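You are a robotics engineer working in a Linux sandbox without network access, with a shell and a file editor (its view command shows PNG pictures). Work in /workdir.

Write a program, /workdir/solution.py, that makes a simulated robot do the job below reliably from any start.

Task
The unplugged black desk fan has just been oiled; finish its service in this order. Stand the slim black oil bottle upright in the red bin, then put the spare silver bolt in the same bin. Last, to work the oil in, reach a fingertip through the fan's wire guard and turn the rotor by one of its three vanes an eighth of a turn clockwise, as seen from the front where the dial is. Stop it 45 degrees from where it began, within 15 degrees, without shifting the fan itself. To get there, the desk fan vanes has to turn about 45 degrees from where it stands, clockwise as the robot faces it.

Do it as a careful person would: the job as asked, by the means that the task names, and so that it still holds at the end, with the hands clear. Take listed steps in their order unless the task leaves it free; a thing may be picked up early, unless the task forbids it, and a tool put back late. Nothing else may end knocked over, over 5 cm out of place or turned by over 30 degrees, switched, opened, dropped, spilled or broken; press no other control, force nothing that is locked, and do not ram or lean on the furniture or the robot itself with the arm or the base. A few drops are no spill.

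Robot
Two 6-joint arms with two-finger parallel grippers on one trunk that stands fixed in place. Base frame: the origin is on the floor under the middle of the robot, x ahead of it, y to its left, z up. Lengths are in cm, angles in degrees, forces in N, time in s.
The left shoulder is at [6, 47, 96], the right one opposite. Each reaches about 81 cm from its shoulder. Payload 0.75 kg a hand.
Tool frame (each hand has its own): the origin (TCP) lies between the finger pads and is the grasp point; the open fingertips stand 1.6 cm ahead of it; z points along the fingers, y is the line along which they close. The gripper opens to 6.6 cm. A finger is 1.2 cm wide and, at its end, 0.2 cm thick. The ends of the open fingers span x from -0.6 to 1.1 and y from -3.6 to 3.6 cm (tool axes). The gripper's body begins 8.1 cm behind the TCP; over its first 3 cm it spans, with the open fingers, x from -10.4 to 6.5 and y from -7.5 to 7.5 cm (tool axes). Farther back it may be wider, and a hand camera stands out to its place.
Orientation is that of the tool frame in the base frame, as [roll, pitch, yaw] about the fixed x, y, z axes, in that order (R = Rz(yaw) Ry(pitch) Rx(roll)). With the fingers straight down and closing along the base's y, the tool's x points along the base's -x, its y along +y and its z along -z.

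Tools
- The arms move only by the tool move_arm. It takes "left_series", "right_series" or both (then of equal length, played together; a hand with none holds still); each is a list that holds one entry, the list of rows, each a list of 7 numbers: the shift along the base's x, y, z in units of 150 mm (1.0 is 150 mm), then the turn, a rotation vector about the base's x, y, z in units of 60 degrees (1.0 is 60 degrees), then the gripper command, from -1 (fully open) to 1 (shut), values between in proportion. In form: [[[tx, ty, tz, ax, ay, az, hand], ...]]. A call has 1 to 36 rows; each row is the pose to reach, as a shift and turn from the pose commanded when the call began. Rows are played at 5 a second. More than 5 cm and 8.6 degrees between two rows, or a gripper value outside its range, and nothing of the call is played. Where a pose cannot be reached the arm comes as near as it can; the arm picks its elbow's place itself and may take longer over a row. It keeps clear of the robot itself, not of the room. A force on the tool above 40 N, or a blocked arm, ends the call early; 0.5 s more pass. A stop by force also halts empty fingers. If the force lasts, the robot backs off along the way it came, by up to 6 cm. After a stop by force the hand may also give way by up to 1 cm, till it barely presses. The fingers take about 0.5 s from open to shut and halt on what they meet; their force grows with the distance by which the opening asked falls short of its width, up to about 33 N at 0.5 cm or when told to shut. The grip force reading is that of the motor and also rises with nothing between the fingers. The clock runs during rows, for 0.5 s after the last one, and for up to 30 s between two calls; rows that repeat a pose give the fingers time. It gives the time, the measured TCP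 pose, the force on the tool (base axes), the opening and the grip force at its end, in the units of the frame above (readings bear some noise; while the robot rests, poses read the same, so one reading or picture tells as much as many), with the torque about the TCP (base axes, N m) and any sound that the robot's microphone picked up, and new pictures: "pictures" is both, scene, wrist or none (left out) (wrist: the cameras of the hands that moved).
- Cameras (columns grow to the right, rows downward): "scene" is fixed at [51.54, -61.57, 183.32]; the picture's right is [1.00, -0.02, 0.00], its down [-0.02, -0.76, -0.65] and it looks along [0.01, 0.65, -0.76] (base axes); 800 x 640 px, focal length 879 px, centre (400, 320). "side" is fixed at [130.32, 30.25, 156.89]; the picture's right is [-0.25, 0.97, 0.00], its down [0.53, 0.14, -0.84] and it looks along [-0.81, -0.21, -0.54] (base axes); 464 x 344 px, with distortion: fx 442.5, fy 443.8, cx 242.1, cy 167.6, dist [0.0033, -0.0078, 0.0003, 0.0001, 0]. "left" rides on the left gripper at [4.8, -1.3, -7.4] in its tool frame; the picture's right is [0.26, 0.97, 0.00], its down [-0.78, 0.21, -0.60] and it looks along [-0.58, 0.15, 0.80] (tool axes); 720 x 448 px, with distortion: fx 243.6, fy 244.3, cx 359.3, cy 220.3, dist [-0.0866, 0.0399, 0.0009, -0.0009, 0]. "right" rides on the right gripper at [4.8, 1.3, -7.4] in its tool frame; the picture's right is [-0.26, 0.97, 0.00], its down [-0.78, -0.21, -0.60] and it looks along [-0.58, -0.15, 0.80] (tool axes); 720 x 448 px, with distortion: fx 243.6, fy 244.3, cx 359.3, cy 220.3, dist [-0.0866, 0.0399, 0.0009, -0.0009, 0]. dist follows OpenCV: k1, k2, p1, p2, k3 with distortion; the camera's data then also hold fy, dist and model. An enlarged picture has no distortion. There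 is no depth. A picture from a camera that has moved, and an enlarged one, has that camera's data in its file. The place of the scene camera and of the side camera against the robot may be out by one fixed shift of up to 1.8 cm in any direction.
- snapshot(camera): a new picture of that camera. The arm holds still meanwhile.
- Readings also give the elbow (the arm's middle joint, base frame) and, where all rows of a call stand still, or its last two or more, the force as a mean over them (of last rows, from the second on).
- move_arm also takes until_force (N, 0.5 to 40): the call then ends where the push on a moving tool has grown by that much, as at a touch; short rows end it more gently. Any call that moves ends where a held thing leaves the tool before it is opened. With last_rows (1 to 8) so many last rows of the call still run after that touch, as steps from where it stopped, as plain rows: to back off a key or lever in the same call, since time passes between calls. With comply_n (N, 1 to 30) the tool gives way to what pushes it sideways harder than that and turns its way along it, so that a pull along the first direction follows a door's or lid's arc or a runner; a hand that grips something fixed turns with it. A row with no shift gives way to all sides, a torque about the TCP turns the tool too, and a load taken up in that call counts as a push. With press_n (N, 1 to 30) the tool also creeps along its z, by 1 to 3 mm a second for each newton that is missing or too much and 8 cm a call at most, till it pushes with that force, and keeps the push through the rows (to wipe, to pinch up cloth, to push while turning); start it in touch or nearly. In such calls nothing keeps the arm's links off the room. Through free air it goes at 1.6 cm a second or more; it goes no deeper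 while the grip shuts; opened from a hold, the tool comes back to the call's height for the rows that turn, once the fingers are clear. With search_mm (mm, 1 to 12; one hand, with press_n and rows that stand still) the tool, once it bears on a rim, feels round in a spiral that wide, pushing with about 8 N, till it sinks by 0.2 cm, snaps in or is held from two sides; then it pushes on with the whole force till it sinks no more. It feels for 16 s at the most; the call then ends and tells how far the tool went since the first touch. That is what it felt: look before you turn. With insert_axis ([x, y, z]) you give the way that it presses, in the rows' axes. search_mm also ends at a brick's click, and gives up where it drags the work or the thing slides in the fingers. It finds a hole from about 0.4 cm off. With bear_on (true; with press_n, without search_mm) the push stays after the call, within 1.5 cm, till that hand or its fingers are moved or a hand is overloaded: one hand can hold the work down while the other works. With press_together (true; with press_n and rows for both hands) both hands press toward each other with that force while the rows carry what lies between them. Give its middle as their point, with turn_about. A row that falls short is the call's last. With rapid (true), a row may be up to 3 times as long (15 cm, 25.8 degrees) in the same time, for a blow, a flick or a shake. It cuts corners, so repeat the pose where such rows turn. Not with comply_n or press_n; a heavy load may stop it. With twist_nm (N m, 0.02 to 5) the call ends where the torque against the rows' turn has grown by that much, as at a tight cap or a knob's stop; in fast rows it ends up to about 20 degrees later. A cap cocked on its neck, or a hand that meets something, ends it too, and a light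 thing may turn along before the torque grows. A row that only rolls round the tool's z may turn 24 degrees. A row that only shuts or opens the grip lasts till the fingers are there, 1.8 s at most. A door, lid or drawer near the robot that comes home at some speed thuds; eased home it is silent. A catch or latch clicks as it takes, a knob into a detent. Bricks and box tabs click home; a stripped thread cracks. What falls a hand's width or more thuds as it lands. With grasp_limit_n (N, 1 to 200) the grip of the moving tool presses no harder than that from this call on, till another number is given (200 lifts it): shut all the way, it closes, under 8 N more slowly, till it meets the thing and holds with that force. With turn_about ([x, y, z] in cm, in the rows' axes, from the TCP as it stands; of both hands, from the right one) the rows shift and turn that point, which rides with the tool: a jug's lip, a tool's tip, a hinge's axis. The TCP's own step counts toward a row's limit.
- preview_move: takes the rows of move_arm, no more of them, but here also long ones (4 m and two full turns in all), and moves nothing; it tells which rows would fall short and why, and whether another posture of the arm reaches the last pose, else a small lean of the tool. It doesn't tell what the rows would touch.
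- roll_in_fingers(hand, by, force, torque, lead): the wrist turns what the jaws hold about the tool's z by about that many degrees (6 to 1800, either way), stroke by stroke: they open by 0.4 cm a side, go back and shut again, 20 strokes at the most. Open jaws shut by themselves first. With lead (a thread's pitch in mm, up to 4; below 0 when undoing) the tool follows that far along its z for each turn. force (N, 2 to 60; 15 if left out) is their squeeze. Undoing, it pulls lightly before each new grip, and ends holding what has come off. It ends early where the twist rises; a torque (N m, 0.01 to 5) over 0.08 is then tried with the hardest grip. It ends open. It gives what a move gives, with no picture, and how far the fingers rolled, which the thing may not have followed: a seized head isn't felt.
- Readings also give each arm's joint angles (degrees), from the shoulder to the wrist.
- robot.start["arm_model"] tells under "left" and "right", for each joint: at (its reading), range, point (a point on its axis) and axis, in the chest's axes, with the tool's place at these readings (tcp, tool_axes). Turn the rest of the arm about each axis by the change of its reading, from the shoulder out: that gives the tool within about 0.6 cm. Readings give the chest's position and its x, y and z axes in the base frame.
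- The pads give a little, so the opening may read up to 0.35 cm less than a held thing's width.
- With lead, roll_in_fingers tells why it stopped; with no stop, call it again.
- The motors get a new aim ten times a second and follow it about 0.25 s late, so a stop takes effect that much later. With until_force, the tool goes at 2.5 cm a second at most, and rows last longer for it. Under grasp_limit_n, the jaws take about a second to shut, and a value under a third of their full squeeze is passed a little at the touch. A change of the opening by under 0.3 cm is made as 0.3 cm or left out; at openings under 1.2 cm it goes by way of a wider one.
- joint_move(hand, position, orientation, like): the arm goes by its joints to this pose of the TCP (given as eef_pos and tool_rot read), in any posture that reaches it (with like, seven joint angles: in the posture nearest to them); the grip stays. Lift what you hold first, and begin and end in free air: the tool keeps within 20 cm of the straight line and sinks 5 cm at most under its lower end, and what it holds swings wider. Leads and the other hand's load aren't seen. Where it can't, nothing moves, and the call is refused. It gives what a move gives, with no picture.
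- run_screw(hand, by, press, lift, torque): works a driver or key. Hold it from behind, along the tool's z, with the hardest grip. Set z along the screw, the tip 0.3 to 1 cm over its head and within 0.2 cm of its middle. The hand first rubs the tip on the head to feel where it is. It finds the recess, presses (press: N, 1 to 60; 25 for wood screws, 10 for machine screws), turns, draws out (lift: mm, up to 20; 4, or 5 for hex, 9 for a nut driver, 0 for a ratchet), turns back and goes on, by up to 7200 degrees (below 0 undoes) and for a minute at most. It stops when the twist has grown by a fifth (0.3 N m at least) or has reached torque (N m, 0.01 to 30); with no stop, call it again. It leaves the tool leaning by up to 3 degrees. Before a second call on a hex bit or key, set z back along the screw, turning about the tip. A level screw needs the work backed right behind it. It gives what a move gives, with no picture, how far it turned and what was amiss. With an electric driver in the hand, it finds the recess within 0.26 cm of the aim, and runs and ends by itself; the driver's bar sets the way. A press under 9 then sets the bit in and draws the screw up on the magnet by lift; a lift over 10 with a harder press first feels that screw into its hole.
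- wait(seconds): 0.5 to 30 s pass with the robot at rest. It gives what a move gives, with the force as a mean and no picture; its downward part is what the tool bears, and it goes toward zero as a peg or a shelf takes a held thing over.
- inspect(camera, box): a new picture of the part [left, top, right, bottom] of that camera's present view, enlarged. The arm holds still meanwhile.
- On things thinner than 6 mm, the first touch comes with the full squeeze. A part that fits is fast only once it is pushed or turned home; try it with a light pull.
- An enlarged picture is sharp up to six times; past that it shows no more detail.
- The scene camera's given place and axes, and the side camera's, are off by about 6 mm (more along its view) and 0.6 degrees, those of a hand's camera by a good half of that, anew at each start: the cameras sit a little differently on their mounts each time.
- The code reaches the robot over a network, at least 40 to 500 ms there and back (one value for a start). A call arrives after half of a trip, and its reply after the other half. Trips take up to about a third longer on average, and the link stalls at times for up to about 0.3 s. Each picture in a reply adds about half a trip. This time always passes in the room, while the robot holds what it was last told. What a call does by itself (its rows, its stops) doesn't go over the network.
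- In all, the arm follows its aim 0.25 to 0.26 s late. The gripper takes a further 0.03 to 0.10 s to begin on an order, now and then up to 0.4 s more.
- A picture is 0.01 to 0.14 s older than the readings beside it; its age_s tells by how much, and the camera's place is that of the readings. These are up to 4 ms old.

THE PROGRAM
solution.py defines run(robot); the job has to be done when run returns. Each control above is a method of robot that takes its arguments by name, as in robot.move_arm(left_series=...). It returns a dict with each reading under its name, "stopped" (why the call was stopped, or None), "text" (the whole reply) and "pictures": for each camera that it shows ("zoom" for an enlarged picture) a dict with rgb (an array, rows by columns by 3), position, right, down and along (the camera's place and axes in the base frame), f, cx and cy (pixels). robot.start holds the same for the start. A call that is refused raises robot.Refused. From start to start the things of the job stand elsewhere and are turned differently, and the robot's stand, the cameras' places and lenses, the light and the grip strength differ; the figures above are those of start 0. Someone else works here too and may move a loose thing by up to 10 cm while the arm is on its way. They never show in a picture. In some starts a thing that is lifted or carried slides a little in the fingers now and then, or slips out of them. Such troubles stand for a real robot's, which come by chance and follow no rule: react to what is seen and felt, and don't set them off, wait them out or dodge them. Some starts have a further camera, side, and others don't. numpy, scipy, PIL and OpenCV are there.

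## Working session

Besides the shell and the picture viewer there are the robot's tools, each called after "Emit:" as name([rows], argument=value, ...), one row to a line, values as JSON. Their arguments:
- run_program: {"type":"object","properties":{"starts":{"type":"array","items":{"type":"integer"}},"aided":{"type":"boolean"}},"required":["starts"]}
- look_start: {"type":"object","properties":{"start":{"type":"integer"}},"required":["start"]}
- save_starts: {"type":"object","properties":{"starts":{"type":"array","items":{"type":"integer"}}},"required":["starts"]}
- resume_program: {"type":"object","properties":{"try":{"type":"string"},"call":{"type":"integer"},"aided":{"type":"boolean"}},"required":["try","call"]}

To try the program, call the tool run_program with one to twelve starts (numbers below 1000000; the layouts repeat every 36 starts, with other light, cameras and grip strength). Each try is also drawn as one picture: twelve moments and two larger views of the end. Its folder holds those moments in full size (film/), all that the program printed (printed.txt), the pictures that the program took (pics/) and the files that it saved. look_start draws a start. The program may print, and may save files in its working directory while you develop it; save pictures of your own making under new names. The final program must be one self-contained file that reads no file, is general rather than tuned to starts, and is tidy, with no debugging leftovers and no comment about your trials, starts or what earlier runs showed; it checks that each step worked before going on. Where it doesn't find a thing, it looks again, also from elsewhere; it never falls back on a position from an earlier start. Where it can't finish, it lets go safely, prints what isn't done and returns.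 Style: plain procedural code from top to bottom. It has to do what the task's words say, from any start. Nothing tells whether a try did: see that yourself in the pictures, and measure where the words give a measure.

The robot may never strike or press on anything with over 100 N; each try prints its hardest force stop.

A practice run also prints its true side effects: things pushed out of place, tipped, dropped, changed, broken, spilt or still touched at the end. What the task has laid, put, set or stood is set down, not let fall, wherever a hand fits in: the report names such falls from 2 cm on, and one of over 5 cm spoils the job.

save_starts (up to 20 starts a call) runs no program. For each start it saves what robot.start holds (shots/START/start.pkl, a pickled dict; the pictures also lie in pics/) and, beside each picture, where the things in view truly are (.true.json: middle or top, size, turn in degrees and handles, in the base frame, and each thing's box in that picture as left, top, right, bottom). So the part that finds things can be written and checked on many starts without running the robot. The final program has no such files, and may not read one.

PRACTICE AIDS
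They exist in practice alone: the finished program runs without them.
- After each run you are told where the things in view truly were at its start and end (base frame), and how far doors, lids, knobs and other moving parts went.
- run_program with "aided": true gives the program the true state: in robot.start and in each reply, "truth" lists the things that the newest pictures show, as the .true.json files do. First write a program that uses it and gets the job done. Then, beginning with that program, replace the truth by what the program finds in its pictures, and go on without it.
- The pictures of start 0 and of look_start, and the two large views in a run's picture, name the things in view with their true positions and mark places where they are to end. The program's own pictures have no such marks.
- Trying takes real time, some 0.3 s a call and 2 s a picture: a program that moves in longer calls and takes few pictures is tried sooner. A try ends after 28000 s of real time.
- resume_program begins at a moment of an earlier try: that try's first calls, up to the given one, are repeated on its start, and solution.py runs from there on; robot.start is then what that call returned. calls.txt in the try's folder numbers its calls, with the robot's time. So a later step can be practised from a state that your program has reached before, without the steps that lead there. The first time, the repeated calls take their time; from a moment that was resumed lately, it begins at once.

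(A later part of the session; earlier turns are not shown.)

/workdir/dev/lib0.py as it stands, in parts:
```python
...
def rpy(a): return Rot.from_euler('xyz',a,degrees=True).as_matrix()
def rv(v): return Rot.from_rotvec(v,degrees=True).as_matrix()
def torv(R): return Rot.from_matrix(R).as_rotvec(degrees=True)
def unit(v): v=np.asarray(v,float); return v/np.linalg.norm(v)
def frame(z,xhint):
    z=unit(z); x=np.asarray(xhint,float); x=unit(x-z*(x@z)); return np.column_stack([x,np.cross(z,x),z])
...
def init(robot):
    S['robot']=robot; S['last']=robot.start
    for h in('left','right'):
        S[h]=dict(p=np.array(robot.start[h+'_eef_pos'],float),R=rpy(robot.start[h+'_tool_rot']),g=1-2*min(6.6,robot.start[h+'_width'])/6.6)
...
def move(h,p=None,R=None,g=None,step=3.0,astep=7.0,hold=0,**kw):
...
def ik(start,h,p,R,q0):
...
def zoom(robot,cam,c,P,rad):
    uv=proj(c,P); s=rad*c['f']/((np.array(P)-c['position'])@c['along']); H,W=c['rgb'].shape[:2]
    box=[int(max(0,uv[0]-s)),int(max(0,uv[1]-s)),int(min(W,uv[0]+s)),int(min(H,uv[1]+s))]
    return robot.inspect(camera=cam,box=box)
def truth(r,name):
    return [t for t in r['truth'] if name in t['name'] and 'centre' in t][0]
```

```bash
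cd /workdir
cat > dev/e10.py <<'E'
def run(robot):
    global show
    init(robot)
    show=lambda r,h:(print('!!',[l for l in r['text'].split('\n') if 'reach' in l]) if 'reach' in r['text'] else None)
    def fanframe(r):
        t=truth(r,'vanes'); ax=unit(t['axis']); y=unit(np.cross([0,0,1],ax))
        return np.array(t['pivot']),np.column_stack([ax,y,np.cross(ax,y)]),t['now']
    def basis(a): a=np.radians(a); return np.array([0,-np.cos(a),np.sin(a)]),np.array([0,np.sin(a),np.cos(a)])
    X=np.array([1.,0,0]); data=[]
    rest=fanframe(robot.start); sc=robot.start['pictures']['scene']
    def probe(tip,Rl,TIP,tag):
        nonlocal rest
        def pose(d):
            R=rest[1]@Rl; return rest[0]+rest[1]@tip+R[:,2]*d-R@TIP+[0,0,0.4],R
        r=move('right',*pose(-2.5),step=2,pictures='wrist')
        rest=fanframe(r)
        for d in np.arange(0.0,5.1,0.6):
            r=move('right',*pose(d),step=1.0,pictures='wrist'); f=fanframe(r)
            m=f[0]-rest[0]
            p=f[1].T@(np.array(r['right_eef_pos'])+rpy(r['right_tool_rot'])@TIP-f[0])
            if np.abs(m).max()>0.15 or abs(f[2]-rest[2])>2 or np.abs(f[1][:,0]-rest[1][:,0]).max()>0.015: break
        data.append((tag,d,p,f,r,zoom(robot,'scene',sc,f[0]+f[1]@p,5)))
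        print(tag,'d %.1f x %.2f r %.2f a %.1f'%(d,72+p[0],np.hypot(p[1],p[2]),np.degrees(np.arctan2(p[2],-p[1]))),np.round(m,1),np.round(f[1][:,0],2),f[2])
        move('right',*pose(-2.5),step=1.0)
    move('right',[50,-42,113],frame([0.5,0.6,-0.6],[-0.3,0.3,-1]),g=-1)
    for a,tilt in ((25,45),(20,30)):
        er,et=basis(a)
        z=np.cos(np.radians(tilt))*X-np.sin(np.radians(tilt))*er
        R=frame(z,-et)
        out=np.sign(R[:,1]@er)
        TIP=np.array([0.25,-out*3.4,1.6])
        for off in (-0.5,0,0.5,1.0):
            probe(-5.3*X+12.3*er+off*out*R[:,1],R,TIP,(a,tilt,off))
    pickle.dump(data,open('data.pkl','wb'))
E
cat dev/lib0.py dev/e10.py > solution.py
cat > /tmp/t.py <<'E'
exec(open('dev/lib0.py').read())
s=pickle.load(open('shots/12/start.pkl','rb'))
hub=np.array([69.3,-20,111.5]);X=np.array([1.,0,0])
def basis(a): a=np.radians(a); return np.array([0,-np.cos(a),np.sin(a)]),np.array([0,np.sin(a),np.cos(a)])
q=s['right_joint angles']; R0=rpy(s['right_tool_rot']); p0=np.array(s['right_eef_pos'])
def go(p,R):
    global q,R0,p0
    w=torv(R@R0.T)
    for k in np.linspace(0,1,12)[1:]:
        q,e=ik(s,'right',p0+(p-p0)*k,rv(w*k)@R0,q); print('   ',np.round(q),round(e,2)) if k==1 or e>0.1 else None
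    R0=R;p0=p
go(np.array([50,-42,113]),frame([0.5,0.6,-0.6],[-0.3,0.3,-1]))
for a,tilt in [(25,45),(20,30)]:
    er,et=basis(a); z=np.cos(np.radians(tilt))*X-np.sin(np.radians(tilt))*er
    R=frame(z,-et); out=np.sign(R[:,1]@er)
    tip=np.array([66.7,hub[1],hub[2]])+12.3*er
    for d in (-2.5,4): go(tip+d*z-R@[0.25,-out*3.4,1.6],R)
E
python3 /tmp/t.py
```

```text
    [-12.  -2.   0.  94.  50.  67. -45.] 0.0
    [ -2.  21.   0.  63.  61.  50. -84.] 0.0
    [  3.  33.   0.  48.  55.  47. -76.] 0.01
    [   2.   11.    0.   85.   80.   27. -101.] 0.0
    [  5.  23.   0.  69.  71.  24. -91.] 0.01
```

Emit:
run_program(starts=[12], aided=true)

```text
start 12: the program ran to its end; ended at 63 s after 66 calls; force stops 0; side effects: none; picture: runs/011_start12/film.png
truly, at the start (base frame, cm): sealed contact oil bottle middle [55.4, 0.5, 91.5], turned 179.0 degrees; rework bin top [63.1, 19.5, 85.3], turned 169.0 degrees; bolt middle [52.5, -29.7, 85.9], turned 3.0 degrees; rework bin middle [63.1, 19.5, 88.0], turned 169.0 degrees; desk fan vanes middle [69.3, -20.0, 111.5], turned to -0.0 degrees (shut 0.0, open 180.0)
truly, at the end (base frame, cm): sealed contact oil bottle middle [55.4, 0.5, 91.5], turned 179.0 degrees; rework bin top [63.1, 19.5, 85.3], turned 169.0 degrees; bolt middle [52.5, -29.7, 85.9], turned 3.0 degrees; rework bin middle [63.1, 19.5, 88.0], turned 169.0 degrees; desk fan vanes middle [69.3, -23.0, 111.5], turned to 5.1 degrees (shut 0.0, open 180.0); desk fan middle [73.1, -24.7, 104.9], turned -114.0 degrees; desk fan speed dial middle [66.7, -21.8, 89.7], turned to 0.0 degrees (shut 0.0, open 120.0); desk fan plug middle [78.6, -39.2, 87.1], turned -76.0 degrees; desk fan cord middle [76.4, -37.0, 86.3];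 level sensor middle [78.5, -46.9, 87.5], turned -87.0 degrees; programming jig test key middle [88.8, -30.0, 89.6], slid to -0.0 (shut 0.0, open 0.3)
truly, parts that move: desk fan vanes turns from 0 (shut) to 180 (open) degrees: -0 at the start, -1.1 to 5.1 on the way, 5.1 at the end; desk fan speed dial turns from 0 (shut) to 120 (open) degrees: 0 at the start, 0 to 0 on the way, 0 at the end; insulation tester power switch turns from -7 (shut) to 7 (open) degrees: -7 at the start, -7 to -7 on the way, -7 at the end; programming jig test key slides from 0 (shut) to 3 (open) mm: -0 at the start, -0 to -0 on the way, -0 at the end; programming jig flash key slides from 0 (shut) to 3 (open) mm: -0 at the start, -0 to -0 on the way, -0 at the end; programming jig clamp turns from 0 (shut) to 80 (open) degrees: -0 at the start, -0 to -0 on the way, -0 at the end; programming jig power switch turns from -7 (shut) to 7 (open) degrees: -7 at the start, -7 to -7 on the way, -7 at the end; insulation tester hood turns from 0 (shut) to 80 (open) degrees: -0 at the start, -0 to -0 on the way, -0 at the end
(25, 45, -0.5) d 3.0 x 68.82 r 11.27 a 22.1 [-0.2  0.3  0.1] [1.   0.   0.01] -1.1
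(25, 45, 0) d 3.0 x 69.11 r 11.30 a 22.8 [-0.1  0.2  0. ] [ 0.99 -0.13  0.  ] -0.6
(25, 45, 0.5) d 3.6 x 69.46 r 11.29 a 24.2 [0.2 0.2 0.1] [ 0.98 -0.2   0.  ] 0.8
(25, 45, 1.0) d 3.6 x 69.32 r 11.26 a 24.1 [0.4 0.1 0.1] [ 0.97 -0.25 -0.01] 2.6
(20, 30, -0.5) d 0.6 x 65.78 r 11.40 a 18.9 [ 0.5 -0.3  0.1] [ 0.96 -0.27 -0.02] 3.8
(20, 30, 0) d 0.0 x 65.99 r 12.20 a 18.8 [ 0.3 -0.2  0.1] [ 0.96 -0.27 -0.01] 3.8
(20, 30, 0.5) d 2.4 x 68.26 r 12.20 a 19.9 [0.6 0.  0.2] [ 0.96 -0.27 -0.02] 3.5
(20, 30, 1.0) d 3.6 x 69.78 r 11.99 a 20.0 [0.4 0.  0.1] [ 0.97 -0.26 -0.01] 3.5
```

```bash
cd /workdir; cat > /tmp/t.py <<'E'
import pickle,cv2,numpy as np
D=pickle.load(open('runs/011_start12/data.pkl','rb'))
rows=[]
for k in (0,2,7):
    tag,d,p,f,r,z=D[k]
    a=r['pictures']['right']['rgb'][:,:,::-1]; b=z['pictures']['zoom']['rgb'][:,:,::-1]
    rows.append(np.hstack([a,cv2.resize(b,(560,448))]))
cv2.imwrite('/tmp/a.png',np.vstack(rows))
E
python3 /tmp/t.py
```

```text
(no output)
```

View /tmp/a.png

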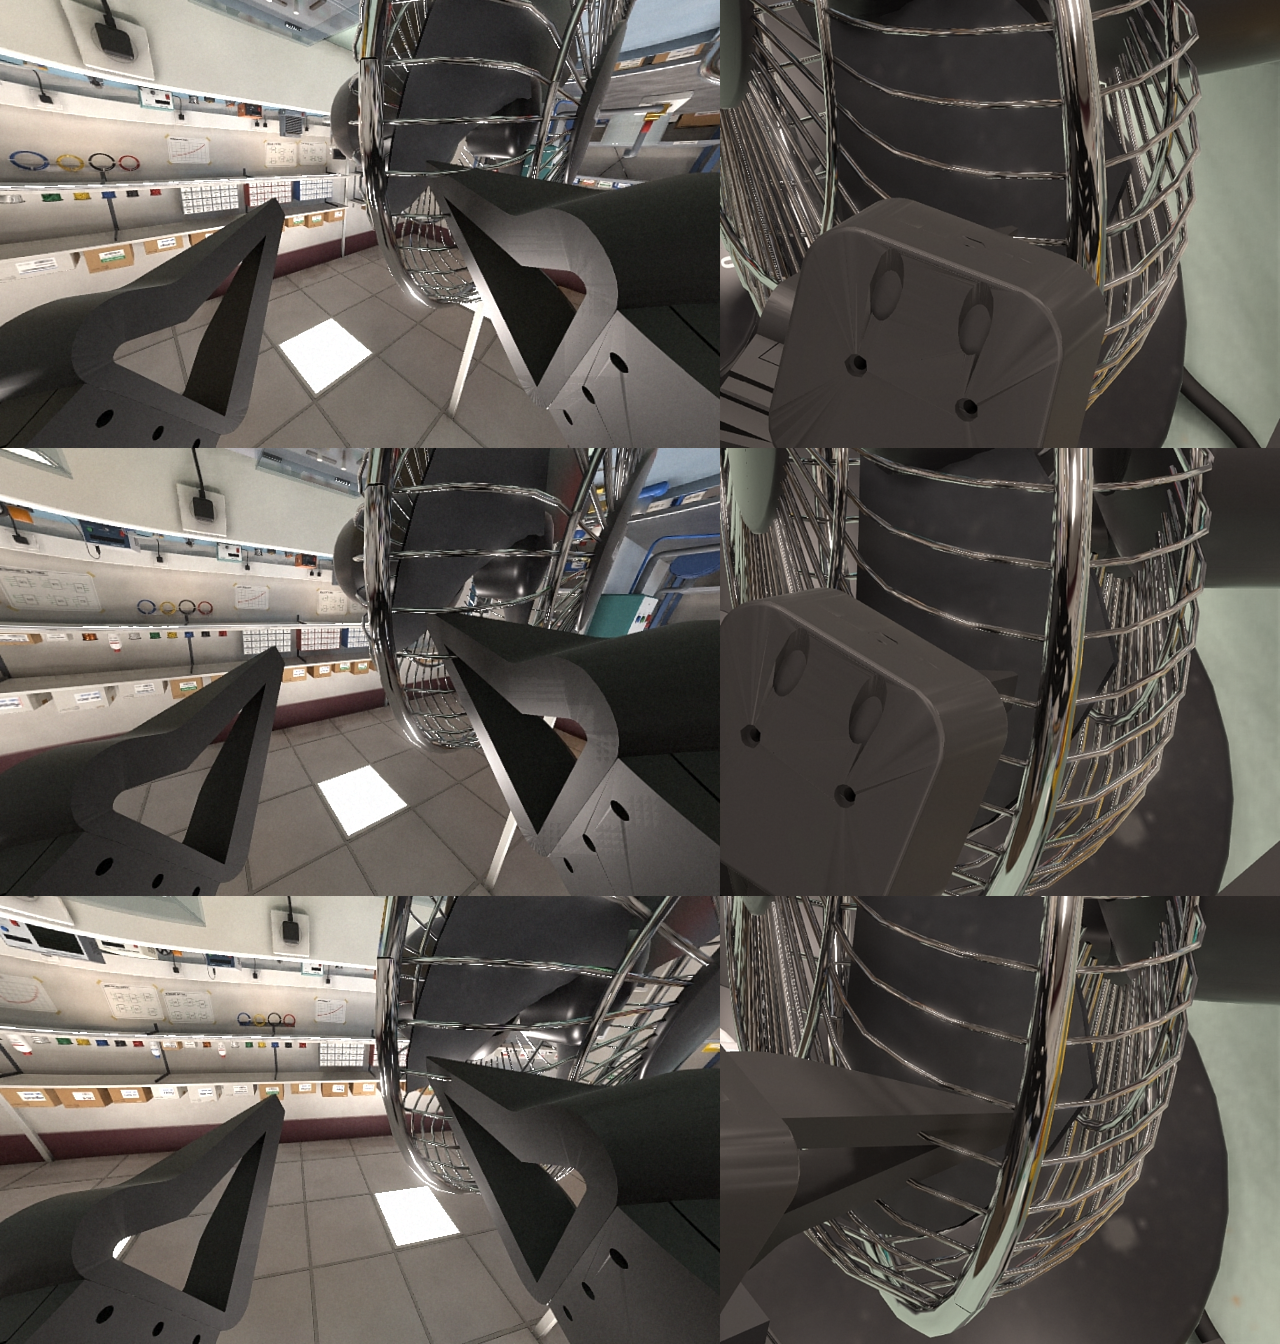

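```bash
cd /workdir
cat > dev/e11.py <<'E'
def run(robot):
    init(robot)
    log={}
    hub=np.array(truth(robot.start,'vanes')['centre']); sc=robot.start['pictures']['scene']
    X=np.array([1.,0,0])
    def basis(a): a=np.radians(a); return np.array([0,-np.cos(a),np.sin(a)]),np.array([0,np.sin(a),np.cos(a)])
    R=frame([0.3,0,-1],[-1,0,0])
    for w in (6.6,4.4,2.2):
        r=move('right',[57,-42,93],R,g=1-2*w/6.6,hold=3,pictures='wrist'); log['f%.1f'%w]=r
        log['fz%.1f'%w]=robot.inspect(camera='right',box=[240,130,480,280])
    move('right',[50,-42,113],frame([0.5,0.6,-0.6],[-0.3,0.3,-1]),g=-1)
    for k,(a,tilt,d) in enumerate(((20,40,-12),(20,40,-4),(0,40,-4),(-20,40,-4),(-20,40,-12),(0,60,-10))):
        er,et=basis(a)
        z=np.cos(np.radians(tilt))*X-np.sin(np.radians(tilt))*er
        R=frame(z,-et); out=np.sign(R[:,1]@er)
        r=move('right',hub-2.6*X+12.3*er+d*z-R@[0,-out*3.4,1.6],R,hold=1,pictures='wrist'); log['c%d'%k]=r
        log['cz%d'%k]=zoom(robot,'right',r['pictures']['right'],hub,13)
    log['s0']=zoom(robot,'scene',sc,hub,15)
    log['s1']=zoom(robot,'side',robot.start['pictures']['side'],hub,15)
    pickle.dump(log,open('log.pkl','wb'))
E
cat dev/lib0.py dev/e11.py > solution.py
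```

```text
(no output)
```

Emit:
run_program(starts=[12], aided=true)

```text
start 12: the program ran to its end; ended at 20 s after 21 calls; force stops 0; side effects: none; picture: runs/012_start12/film.png
truly, at the start (base frame, cm): sealed contact oil bottle middle [55.4, 0.5, 91.5], turned 179.0 degrees; rework bin top [63.1, 19.5, 85.3], turned 169.0 degrees; bolt middle [52.5, -29.7, 85.9], turned 3.0 degrees; rework bin middle [63.1, 19.5, 88.0], turned 169.0 degrees; desk fan vanes middle [69.3, -20.0, 111.5], turned to -0.0 degrees (shut 0.0, open 180.0)
truly, at the end (base frame, cm): sealed contact oil bottle middle [55.4, 0.5, 91.5], turned 179.0 degrees; rework bin top [63.1, 19.5, 85.3], turned 169.0 degrees; bolt middle [52.5, -29.7, 85.9], turned 3.0 degrees; rework bin middle [63.1, 19.5, 88.0], turned 169.0 degrees; desk fan vanes middle [69.3, -20.0, 111.5], turned to -0.0 degrees (shut 0.0, open 180.0); level sensor middle [78.6, -46.0, 87.5], turned -90.0 degrees; desk fan middle [73.5, -20.0, 104.9], turned -90.0 degrees; desk fan speed dial middle [66.5, -20.0, 89.7], turned to 0.0 degrees (shut 0.0, open 120.0); desk fan plug middle [83.8, -34.0, 87.1], turned -89.0 degrees; desk fan cord middle [81.1, -29.7, 86.1]; programming jig test key middle [88.8, -30.0, 89.6], slid to -0.0 (shut 0.0, open 0.3); programming jig flash key middle [88.8, -25.5, 89.6], slid to -0.0 (shut 0.0, open 0.3); insulation tester hood middle [98.7, -62.0, 101.2], turned to -0.0 degrees (shut 0.0, open 80.0)
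truly, parts that move: desk fan vanes turns from 0 (shut) to 180 (open) degrees: -0 at the start, -0 to -0 on the way, -0 at the end; desk fan speed dial turns from 0 (shut) to 120 (open) degrees: 0 at the start, 0 to 0 on the way, 0 at the end; insulation tester power switch turns from -7 (shut) to 7 (open) degrees: -7 at the start, -7 to -7 on the way, -7 at the end; programming jig test key slides from 0 (shut) to 3 (open) mm: -0 at the start, -0 to -0 on the way, -0 at the end; programming jig flash key slides from 0 (shut) to 3 (open) mm: -0 at the start, -0 to -0 on the way, -0 at the end; insulation tester start key slides from 0 (shut) to 3 (open) mm: -0 at the start, -0 to -0 on the way, -0 at the end; insulation tester voltage dial turns from -70 (shut) to 70 (open) degrees: -70 at the start, -70 to -70 on the way, -70 at the end; programming jig clamp turns from 0 (shut) to 80 (open) degrees: -0 at the start, -0 to -0 on the way, -0 at the end
t 3.6 right [56.44, -42.19, 92.54] [-179.9, 16.0, -180.0] F [-17.8, -2.0, 0.3] T [0.05, 0.36, 0.0] w 6.6 0.0 q [6.2, 22.2, 0.0, 86.9, -2.2, 55.1, 7.1] cmd [ 57. -42.  93.] stop None
t 5.4 right [56.57, -42.14, 92.6] [-179.9, 16.3, -180.0] F [-9.7, -1.3, 0.8] T [-0.07, 0.39, 0.01] w 4.39 0.1 q [6.2, 22.2, 0.0, 86.8, -2.2, 54.8, 7.1] cmd [ 57. -42.  93.] stop None
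t 7.1 right [56.6, -42.09, 92.62] [179.9, 16.4, 180.0] F [-15.7, -1.2, -1.1] T [-0.06, -0.15, 0.03] w 2.21 0.1 q [6.2, 22.2, 0.0, 86.7, -2.1, 54.8, 7.1] cmd [ 57. -42.  93.] stop None
t 9.4 right [50.25, -42.01, 111.39] [147.3, 42.0, -173.0] F [4.2, 0.8, -5.2] T [-0.19, -0.16, -0.25] w 6.56 0.1 q [-11.6, -1.4, 0.0, 95.7, 49.2, 66.1, -44.5] cmd [ 50. -42. 113.] stop None
t 11.6 right [58.32, -42.3, 118.92] [-132.7, 70.2, -92.3] F [-16.1, 1.6, -6.1] T [-0.09, 0.14, 0.38] w 6.56 0.0 q [-11.3, 3.8, 0.0, 90.0, 75.8, 50.2, -98.7] cmd [ 58.47 -42.22 119.59] stop None
t 13.1 right [64.42, -37.46, 117.09] [-132.0, 70.2, -91.5] F [-19.0, 0.0, -6.1] T [0.09, 0.1, 0.39] w 6.56 0.0 q [-3.5, 14.8, 0.0, 78.8, 74.5, 42.8, -95.9] cmd [ 64.6  -37.39 117.83] stop None
t 14.7 right [64.66, -38.43, 111.42] [-1.1, 89.9, 39.0] F [2.7, 1.1, 5.2] T [-0.23, 0.18, -0.32] w 6.56 0.0 q [-5.6, 19.6, 0.0, 91.7, 109.6, 49.5, -118.7] cmd [ 64.6 -38.5 111.5] stop None
t 16.2 right [64.7, -37.51, 105.05] [50.3, 69.9, 90.0] F [5.1, -0.7, 6.2] T [-0.27, 0.34, -0.17] w 6.56 0.1 q [-3.3, 29.3, 0.0, 99.0, 134.2, 63.9, -129.1] cmd [ 64.6  -37.39 105.17] stop None
t 17.7 right [58.75, -42.12, 101.69] [55.5, 69.1, 95.1] F [15.5, -1.3, -7.4] T [-0.08, 0.36, -0.32] w 6.56 0.0 q [-10.8, 25.8, 0.0, 113.6, 130.3, 74.3, -132.1] cmd [ 58.47 -42.22 103.41] stop None
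t 19.6 right [63.88, -43.91, 110.85] [64.9, 89.1, 124.8] F [-20.5, 8.1, -2.4] T [-0.02, -0.02, -0.36] w 6.56 0.0 q [-16.5, 31.8, 0.0, 72.9, 93.9, 76.9, -104.4] cmd [ 63.84 -44.05 111.5 ] stop None
```

```bash
cd /workdir && cat dev/lib0.py && cat dev/e10.py && cat dev/e11.py && ls runs
```

```text
import numpy as np, cv2, pickle, time
from scipy.spatial.transform import Rotation as Rot
def rpy(a): return Rot.from_euler('xyz',a,degrees=True).as_matrix()
def rv(v): return Rot.from_rotvec(v,degrees=True).as_matrix()
def torv(R): return Rot.from_matrix(R).as_rotvec(degrees=True)
def unit(v): v=np.asarray(v,float); return v/np.linalg.norm(v)
def frame(z,xhint):
    z=unit(z); x=np.asarray(xhint,float); x=unit(x-z*(x@z)); return np.column_stack([x,np.cross(z,x),z])
S={}
def init(robot):
    S['robot']=robot; S['last']=robot.start
    for h in('left','right'):
        S[h]=dict(p=np.array(robot.start[h+'_eef_pos'],float),R=rpy(robot.start[h+'_tool_rot']),g=1-2*min(6.6,robot.start[h+'_width'])/6.6)
def show(r,h):
    print('t',r['time_s'],h,r[h+'_eef_pos'],r[h+'_tool_rot'],'F',r[h+'_wrist_force'],'T',r[h+'_ft_torque'],'w',r[h+'_width'],r[h+'_grasp_force'],'q',r[h+'_joint angles'],'cmd',np.round(S[h]['p'],2),'stop',r['stopped'])
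def move(h,p=None,R=None,g=None,step=3.0,astep=7.0,hold=0,**kw):
    s=S[h]; p=s['p'] if p is None else np.array(p,float); R=s['R'] if R is None else R; g=s['g'] if g is None else g
    d=p-s['p']; w=torv(R@s['R'].T)
    n=int(max(1,np.ceil(np.linalg.norm(d)/step),np.ceil(np.linalg.norm(w)/astep)))
    rows=[[*(d*k/n/15),*(w*k/n/60),g] for k in range(1,n+1)]
    rows+= [rows[-1]]*hold
    rows=[[float(v) for v in r] for r in rows]
    r=S['robot'].move_arm(**{h+'_series':[rows]},**kw)
    s.update(p=p,R=R,g=g); S['last']=r
    if r['stopped'] or 'out of reach' in r['text']:
        s.update(p=np.array(r[h+'_eef_pos'])+[0,0,0.4],R=rpy(r[h+'_tool_rot']))
    show(r,h)
    return r
def axrot(a,t):
    a=np.asarray(a,float); K=np.array([[0,-a[2],a[1]],[a[2],0,-a[0]],[-a[1],a[0],0]])
    return np.eye(3)+np.sin(t)*K+(1-np.cos(t))*K@K
def fk(start,h,q):
    m=start['arm_model'][h]; R=np.eye(3); t=np.zeros(3); P=[];A=[]
    for i in range(7):
        a=np.array(m['axis'][i]); c=np.array(m['point'][i])
        P.append(R@c+t)
        if i==2: A.append(np.zeros(3)); continue
        a=unit(a); A.append(R@a)
        Q=axrot(a,np.radians(q[i]-m['at'][i])); t=t+R@(c-Q@c); R=R@Q
    o=np.array(start['chest position'])
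    return R@np.array(m['tcp'])+t+o, R@np.array(m['tool_axes']).T, np.array(P)+o, np.array(A)
def ik(start,h,p,R,q0):
    q=np.array(q0,float); rng=np.array(start['arm_model'][h]['range'])
    for it in range(60):
        pp,RR,P,A=fk(start,h,q)
        e=np.r_[p-pp,20*np.radians(torv(R@RR.T))]
        if np.linalg.norm(e)<0.02: break
        J=np.vstack([np.cross(A,pp-P).T,20*A.T])
        dq=np.degrees(J.T@np.linalg.solve(J@J.T+0.5*np.eye(6),e))
        q=np.clip(q+dq*min(1,15/np.abs(dq).max()),rng[:,0],rng[:,1])
    return q,np.linalg.norm(e)
CAMP={'right':np.array([4.8,1.3,-7.4]),'left':np.array([4.8,-1.3,-7.4])}
def proj(c,P):
    P=np.asarray(P,float); d=P-c['position']; z=d@c['along']; x=d@c['right']/z; y=d@c['down']/z
    if 'dist' in c:
        k1,k2,p1,p2,k3=c['dist']; r=x*x+y*y; f=1+k1*r+k2*r*r+k3*r**3
        x,y=x*f+2*p1*x*y+p2*(r+2*x*x),y*f+p1*(r+2*y*y)+2*p2*x*y
    return np.stack([c['f']*x+c['cx'],c.get('fy',c['f'])*y+c['cy']],-1)
def rays(c,uv):
    uv=np.asarray(uv,float); sh=uv.shape[:-1]
    K=np.array([[c['f'],0,c['cx']],[0,c.get('fy',c['f']),c['cy']],[0,0,1]])
    n=cv2.undistortPoints(uv.reshape(-1,1,2),K,np.array(c.get('dist',np.zeros(5)),float)).reshape(-1,2)
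    d=n[:,:1]*c['right']+n[:,1:]*c['down']+c['along']
    return (d/np.linalg.norm(d,axis=1,keepdims=True)).reshape(*sh,3)
def zoom(robot,cam,c,P,rad):
    uv=proj(c,P); s=rad*c['f']/((np.array(P)-c['position'])@c['along']); H,W=c['rgb'].shape[:2]
    box=[int(max(0,uv[0]-s)),int(max(0,uv[1]-s)),int(min(W,uv[0]+s)),int(min(H,uv[1]+s))]
    return robot.inspect(camera=cam,box=box)
def truth(r,name):
    return [t for t in r['truth'] if name in t['name'] and 'centre' in t][0]
def run(robot):
    global show
    init(robot)
    show=lambda r,h:(print('!!',[l for l in r['text'].split('\n') if 'reach' in l]) if 'reach' in r['text'] else None)
    def fanframe(r):
        t=truth(r,'vanes'); ax=unit(t['axis']); y=unit(np.cross([0,0,1],ax))
        return np.array(t['pivot']),np.column_stack([ax,y,np.cross(ax,y)]),t['now']
    def basis(a): a=np.radians(a); return np.array([0,-np.cos(a),np.sin(a)]),np.array([0,np.sin(a),np.cos(a)])
    X=np.array([1.,0,0]); data=[]
    rest=fanframe(robot.start); sc=robot.start['pictures']['scene']
    def probe(tip,Rl,TIP,tag):
        nonlocal rest
        def pose(d):
            R=rest[1]@Rl; return rest[0]+rest[1]@tip+R[:,2]*d-R@TIP+[0,0,0.4],R
        r=move('right',*pose(-2.5),step=2,pictures='wrist')
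        rest=fanframe(r)
        for d in np.arange(0.0,5.1,0.6):
            r=move('right',*pose(d),step=1.0,pictures='wrist'); f=fanframe(r)
            m=f[0]-rest[0]
            p=f[1].T@(np.array(r['right_eef_pos'])+rpy(r['right_tool_rot'])@TIP-f[0])
            if np.abs(m).max()>0.15 or abs(f[2]-rest[2])>2 or np.abs(f[1][:,0]-rest[1][:,0]).max()>0.015: break
        data.append((tag,d,p,f,r,zoom(robot,'scene',sc,f[0]+f[1]@p,5)))
        print(tag,'d %.1f x %.2f r %.2f a %.1f'%(d,72+p[0],np.hypot(p[1],p[2]),np.degrees(np.arctan2(p[2],-p[1]))),np.round(m,1),np.round(f[1][:,0],2),f[2])
        move('right',*pose(-2.5),step=1.0)
    move('right',[50,-42,113],frame([0.5,0.6,-0.6],[-0.3,0.3,-1]),g=-1)
    for a,tilt in ((25,45),(20,30)):
        er,et=basis(a)
        z=np.cos(np.radians(tilt))*X-np.sin(np.radians(tilt))*er
        R=frame(z,-et)
        out=np.sign(R[:,1]@er)
        TIP=np.array([0.25,-out*3.4,1.6])
        for off in (-0.5,0,0.5,1.0):
            probe(-5.3*X+12.3*er+off*out*R[:,1],R,TIP,(a,tilt,off))
    pickle.dump(data,open('data.pkl','wb'))
def run(robot):
    init(robot)
    log={}
    hub=np.array(truth(robot.start,'vanes')['centre']); sc=robot.start['pictures']['scene']
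    X=np.array([1.,0,0])
    def basis(a): a=np.radians(a); return np.array([0,-np.cos(a),np.sin(a)]),np.array([0,np.sin(a),np.cos(a)])
    R=frame([0.3,0,-1],[-1,0,0])
    for w in (6.6,4.4,2.2):
        r=move('right',[57,-42,93],R,g=1-2*w/6.6,hold=3,pictures='wrist'); log['f%.1f'%w]=r
        log['fz%.1f'%w]=robot.inspect(camera='right',box=[240,130,480,280])
    move('right',[50,-42,113],frame([0.5,0.6,-0.6],[-0.3,0.3,-1]),g=-1)
    for k,(a,tilt,d) in enumerate(((20,40,-12),(20,40,-4),(0,40,-4),(-20,40,-4),(-20,40,-12),(0,60,-10))):
        er,et=basis(a)
        z=np.cos(np.radians(tilt))*X-np.sin(np.radians(tilt))*er
        R=frame(z,-et); out=np.sign(R[:,1]@er)
        r=move('right',hub-2.6*X+12.3*er+d*z-R@[0,-out*3.4,1.6],R,hold=1,pictures='wrist'); log['c%d'%k]=r
        log['cz%d'%k]=zoom(robot,'right',r['pictures']['right'],hub,13)
    log['s0']=zoom(robot,'scene',sc,hub,15)
    log['s1']=zoom(robot,'side',robot.start['pictures']['side'],hub,15)
    pickle.dump(log,open('log.pkl','wb'))
002_start1
003_start1
004_start1
005_start1
006_start12
007_start12
008_start12
009_start12
010_start12
011_start12
012_start12
```

```bash
cd /workdir && cat mont.py && cat runs/012_start12/printed.txt | cut -c1-260 && python3 -c "
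import pickle,cv2,numpy as np,os
L=pickle.load(open('runs/012_start12/log.pkl','rb'))
os.makedirs('v',exist_ok=True)
for k,r in L.items():
    for n,c in r['pictures'].items():
        cv2.imwrite(f'v/12_{k}.png',c['rgb'][:,:,::-1]); print(k,n,c['rgb'].shape,round(c['f'],1),[x for x in c if x!='rgb'])
"
```

```text
import sys,cv2,numpy as np
out,cols,w,h=sys.argv[1],int(sys.argv[2]),int(sys.argv[3]),int(sys.argv[4])
ims=[]
for f in sys.argv[5:]:
    m=cv2.imread(f); s=min(w/m.shape[1],h/m.shape[0]); m=cv2.resize(m,None,fx=s,fy=s,interpolation=cv2.INTER_AREA if s<1 else cv2.INTER_CUBIC)
    c=np.zeros((h,w,3),np.uint8); c[:m.shape[0],:m.shape[1]]=m[:h,:w]; cv2.putText(c,f.split('/')[-1][:-4],(4,14),0,0.5,(0,255,255),1); ims.append(c)
while len(ims)%cols: ims.append(np.zeros_like(ims[0]))
cv2.imwrite(out,np.vstack([np.hstack(ims[i:i+cols]) for i in range(0,len(ims),cols)]))
t 3.6 right [56.44, -42.19, 92.54] [-179.9, 16.0, -180.0] F [-17.8, -2.0, 0.3] T [0.05, 0.36, 0.0] w 6.6 0.0 q [6.2, 22.2, 0.0, 86.9, -2.2, 55.1, 7.1] cmd [ 57. -42.  93.] stop None
t 5.4 right [56.57, -42.14, 92.6] [-179.9, 16.3, -180.0] F [-9.7, -1.3, 0.8] T [-0.07, 0.39, 0.01] w 4.39 0.1 q [6.2, 22.2, 0.0, 86.8, -2.2, 54.8, 7.1] cmd [ 57. -42.  93.] stop None
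t 7.1 right [56.6, -42.09, 92.62] [179.9, 16.4, 180.0] F [-15.7, -1.2, -1.1] T [-0.06, -0.15, 0.03] w 2.21 0.1 q [6.2, 22.2, 0.0, 86.7, -2.1, 54.8, 7.1] cmd [ 57. -42.  93.] stop None
t 9.4 right [50.25, -42.01, 111.39] [147.3, 42.0, -173.0] F [4.2, 0.8, -5.2] T [-0.19, -0.16, -0.25] w 6.56 0.1 q [-11.6, -1.4, 0.0, 95.7, 49.2, 66.1, -44.5] cmd [ 50. -42. 113.] stop None
t 11.6 right [58.32, -42.3, 118.92] [-132.7, 70.2, -92.3] F [-16.1, 1.6, -6.1] T [-0.09, 0.14, 0.38] w 6.56 0.0 q [-11.3, 3.8, 0.0, 90.0, 75.8, 50.2, -98.7] cmd [ 58.47 -42.22 119.59] stop None
t 13.1 right [64.42, -37.46, 117.09] [-132.0, 70.2, -91.5] F [-19.0, 0.0, -6.1] T [0.09, 0.1, 0.39] w 6.56 0.0 q [-3.5, 14.8, 0.0, 78.8, 74.5, 42.8, -95.9] cmd [ 64.6  -37.39 117.83] stop None
t 14.7 right [64.66, -38.43, 111.42] [-1.1, 89.9, 39.0] F [2.7, 1.1, 5.2] T [-0.23, 0.18, -0.32] w 6.56 0.0 q [-5.6, 19.6, 0.0, 91.7, 109.6, 49.5, -118.7] cmd [ 64.6 -38.5 111.5] stop None
t 16.2 right [64.7, -37.51, 105.05] [50.3, 69.9, 90.0] F [5.1, -0.7, 6.2] T [-0.27, 0.34, -0.17] w 6.56 0.1 q [-3.3, 29.3, 0.0, 99.0, 134.2, 63.9, -129.1] cmd [ 64.6  -37.39 105.17] stop None
t 17.7 right [58.75, -42.12, 101.69] [55.5, 69.1, 95.1] F [15.5, -1.3, -7.4] T [-0.08, 0.36, -0.32] w 6.56 0.0 q [-10.8, 25.8, 0.0, 113.6, 130.3, 74.3, -132.1] cmd [ 58.47 -42.22 103.41] stop None
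t 19.6 right [63.88, -43.91, 110.85] [64.9, 89.1, 124.8] F [-20.5, 8.1, -2.4] T [-0.02, -0.02, -0.36] w 6.56 0.0 q [-16.5, 31.8, 0.0, 72.9, 93.9, 76.9, -104.4] cmd [ 63.84 -44.05 111.5 ] stop None
f6.6 right (448, 720, 3) 243.6 ['position', 'right', 'down', 'along', 'f', 'cx', 'cy', 'fy', 'dist', 'model', 'age_s']
fz6.6 zoom (450, 720, 3) 709.4 ['position', 'right', 'down', 'along', 'f', 'cx', 'cy', 'age_s']
f4.4 right (448, 720, 3) 243.6 ['position', 'right', 'down', 'along', 'f', 'cx', 'cy', 'fy', 'dist', 'model', 'age_s']
fz4.4 zoom (450, 720, 3) 709.4 ['position', 'right', 'down', 'along', 'f', 'cx', 'cy', 'age_s']
f2.2 right (448, 720, 3) 243.6 ['position', 'right', 'down', 'along', 'f', 'cx', 'cy', 'fy', 'dist', 'model', 'age_s']
fz2.2 zoom (450, 720, 3) 709.4 ['position', 'right', 'down', 'along', 'f', 'cx', 'cy', 'age_s']
c0 right (448, 720, 3) 243.6 ['position', 'right', 'down', 'along', 'f', 'cx', 'cy', 'fy', 'dist', 'model', 'age_s']
cz0 zoom (450, 720, 3) 524.2 ['position', 'right', 'down', 'along', 'f', 'cx', 'cy', 'age_s']
c1 right (448, 720, 3) 243.6 ['position', 'right', 'down', 'along', 'f', 'cx', 'cy', 'fy', 'dist', 'model', 'age_s']
cz1 zoom (450, 720, 3) 425.2 ['position', 'right', 'down', 'along', 'f', 'cx', 'cy', 'age_s']
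c2 right (448, 720, 3) 243.6 ['position', 'right', 'down', 'along', 'f', 'cx', 'cy', 'fy', 'dist', 'model', 'age_s']
cz2 zoom (450, 720, 3) 434.2 ['position', 'right', 'down', 'along', 'f', 'cx', 'cy', 'age_s']
c3 right (448, 720, 3) 243.6 ['position', 'right', 'down', 'along', 'f', 'cx', 'cy', 'fy', 'dist', 'model', 'age_s']
cz3 zoom (450, 720, 3) 436.1 ['position', 'right', 'down', 'along', 'f', 'cx', 'cy', 'age_s']
c4 right (448, 720, 3) 243.6 ['position', 'right', 'down', 'along', 'f', 'cx', 'cy', 'fy', 'dist', 'model', 'age_s']
cz4 zoom (450, 720, 3) 514.5 ['position', 'right', 'down', 'along', 'f', 'cx', 'cy', 'age_s']
c5 right (448, 720, 3) 243.6 ['position', 'right', 'down', 'along', 'f', 'cx', 'cy', 'fy', 'dist', 'model', 'age_s']
cz5 zoom (450, 720, 3) 515.2 ['position', 'right', 'down', 'along', 'f', 'cx', 'cy', 'age_s']
s0 zoom (640, 800, 3) 1791.0 ['position', 'right', 'down', 'along', 'f', 'cx', 'cy', 'age_s']
s1 zoom (348, 464, 3) 1296.2 ['position', 'right', 'down', 'along', 'f', 'cx', 'cy', 'age_s']
```

```bash
cd /workdir && python3 mont.py v/m.png 2 720 450 v/12_f6.6.png v/12_fz6.6.png v/12_f4.4.png v/12_fz4.4.png v/12_f2.2.png v/12_fz2.2.png && python3 mont.py v/m2.png 2 720 450 v/12_c0.png v/12_cz0.png v/12_c1.png v/12_cz1.png v/12_c3.png v/12_cz3.png v/12_c5.png v/12_cz5.png
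```

```text
(no output)
```

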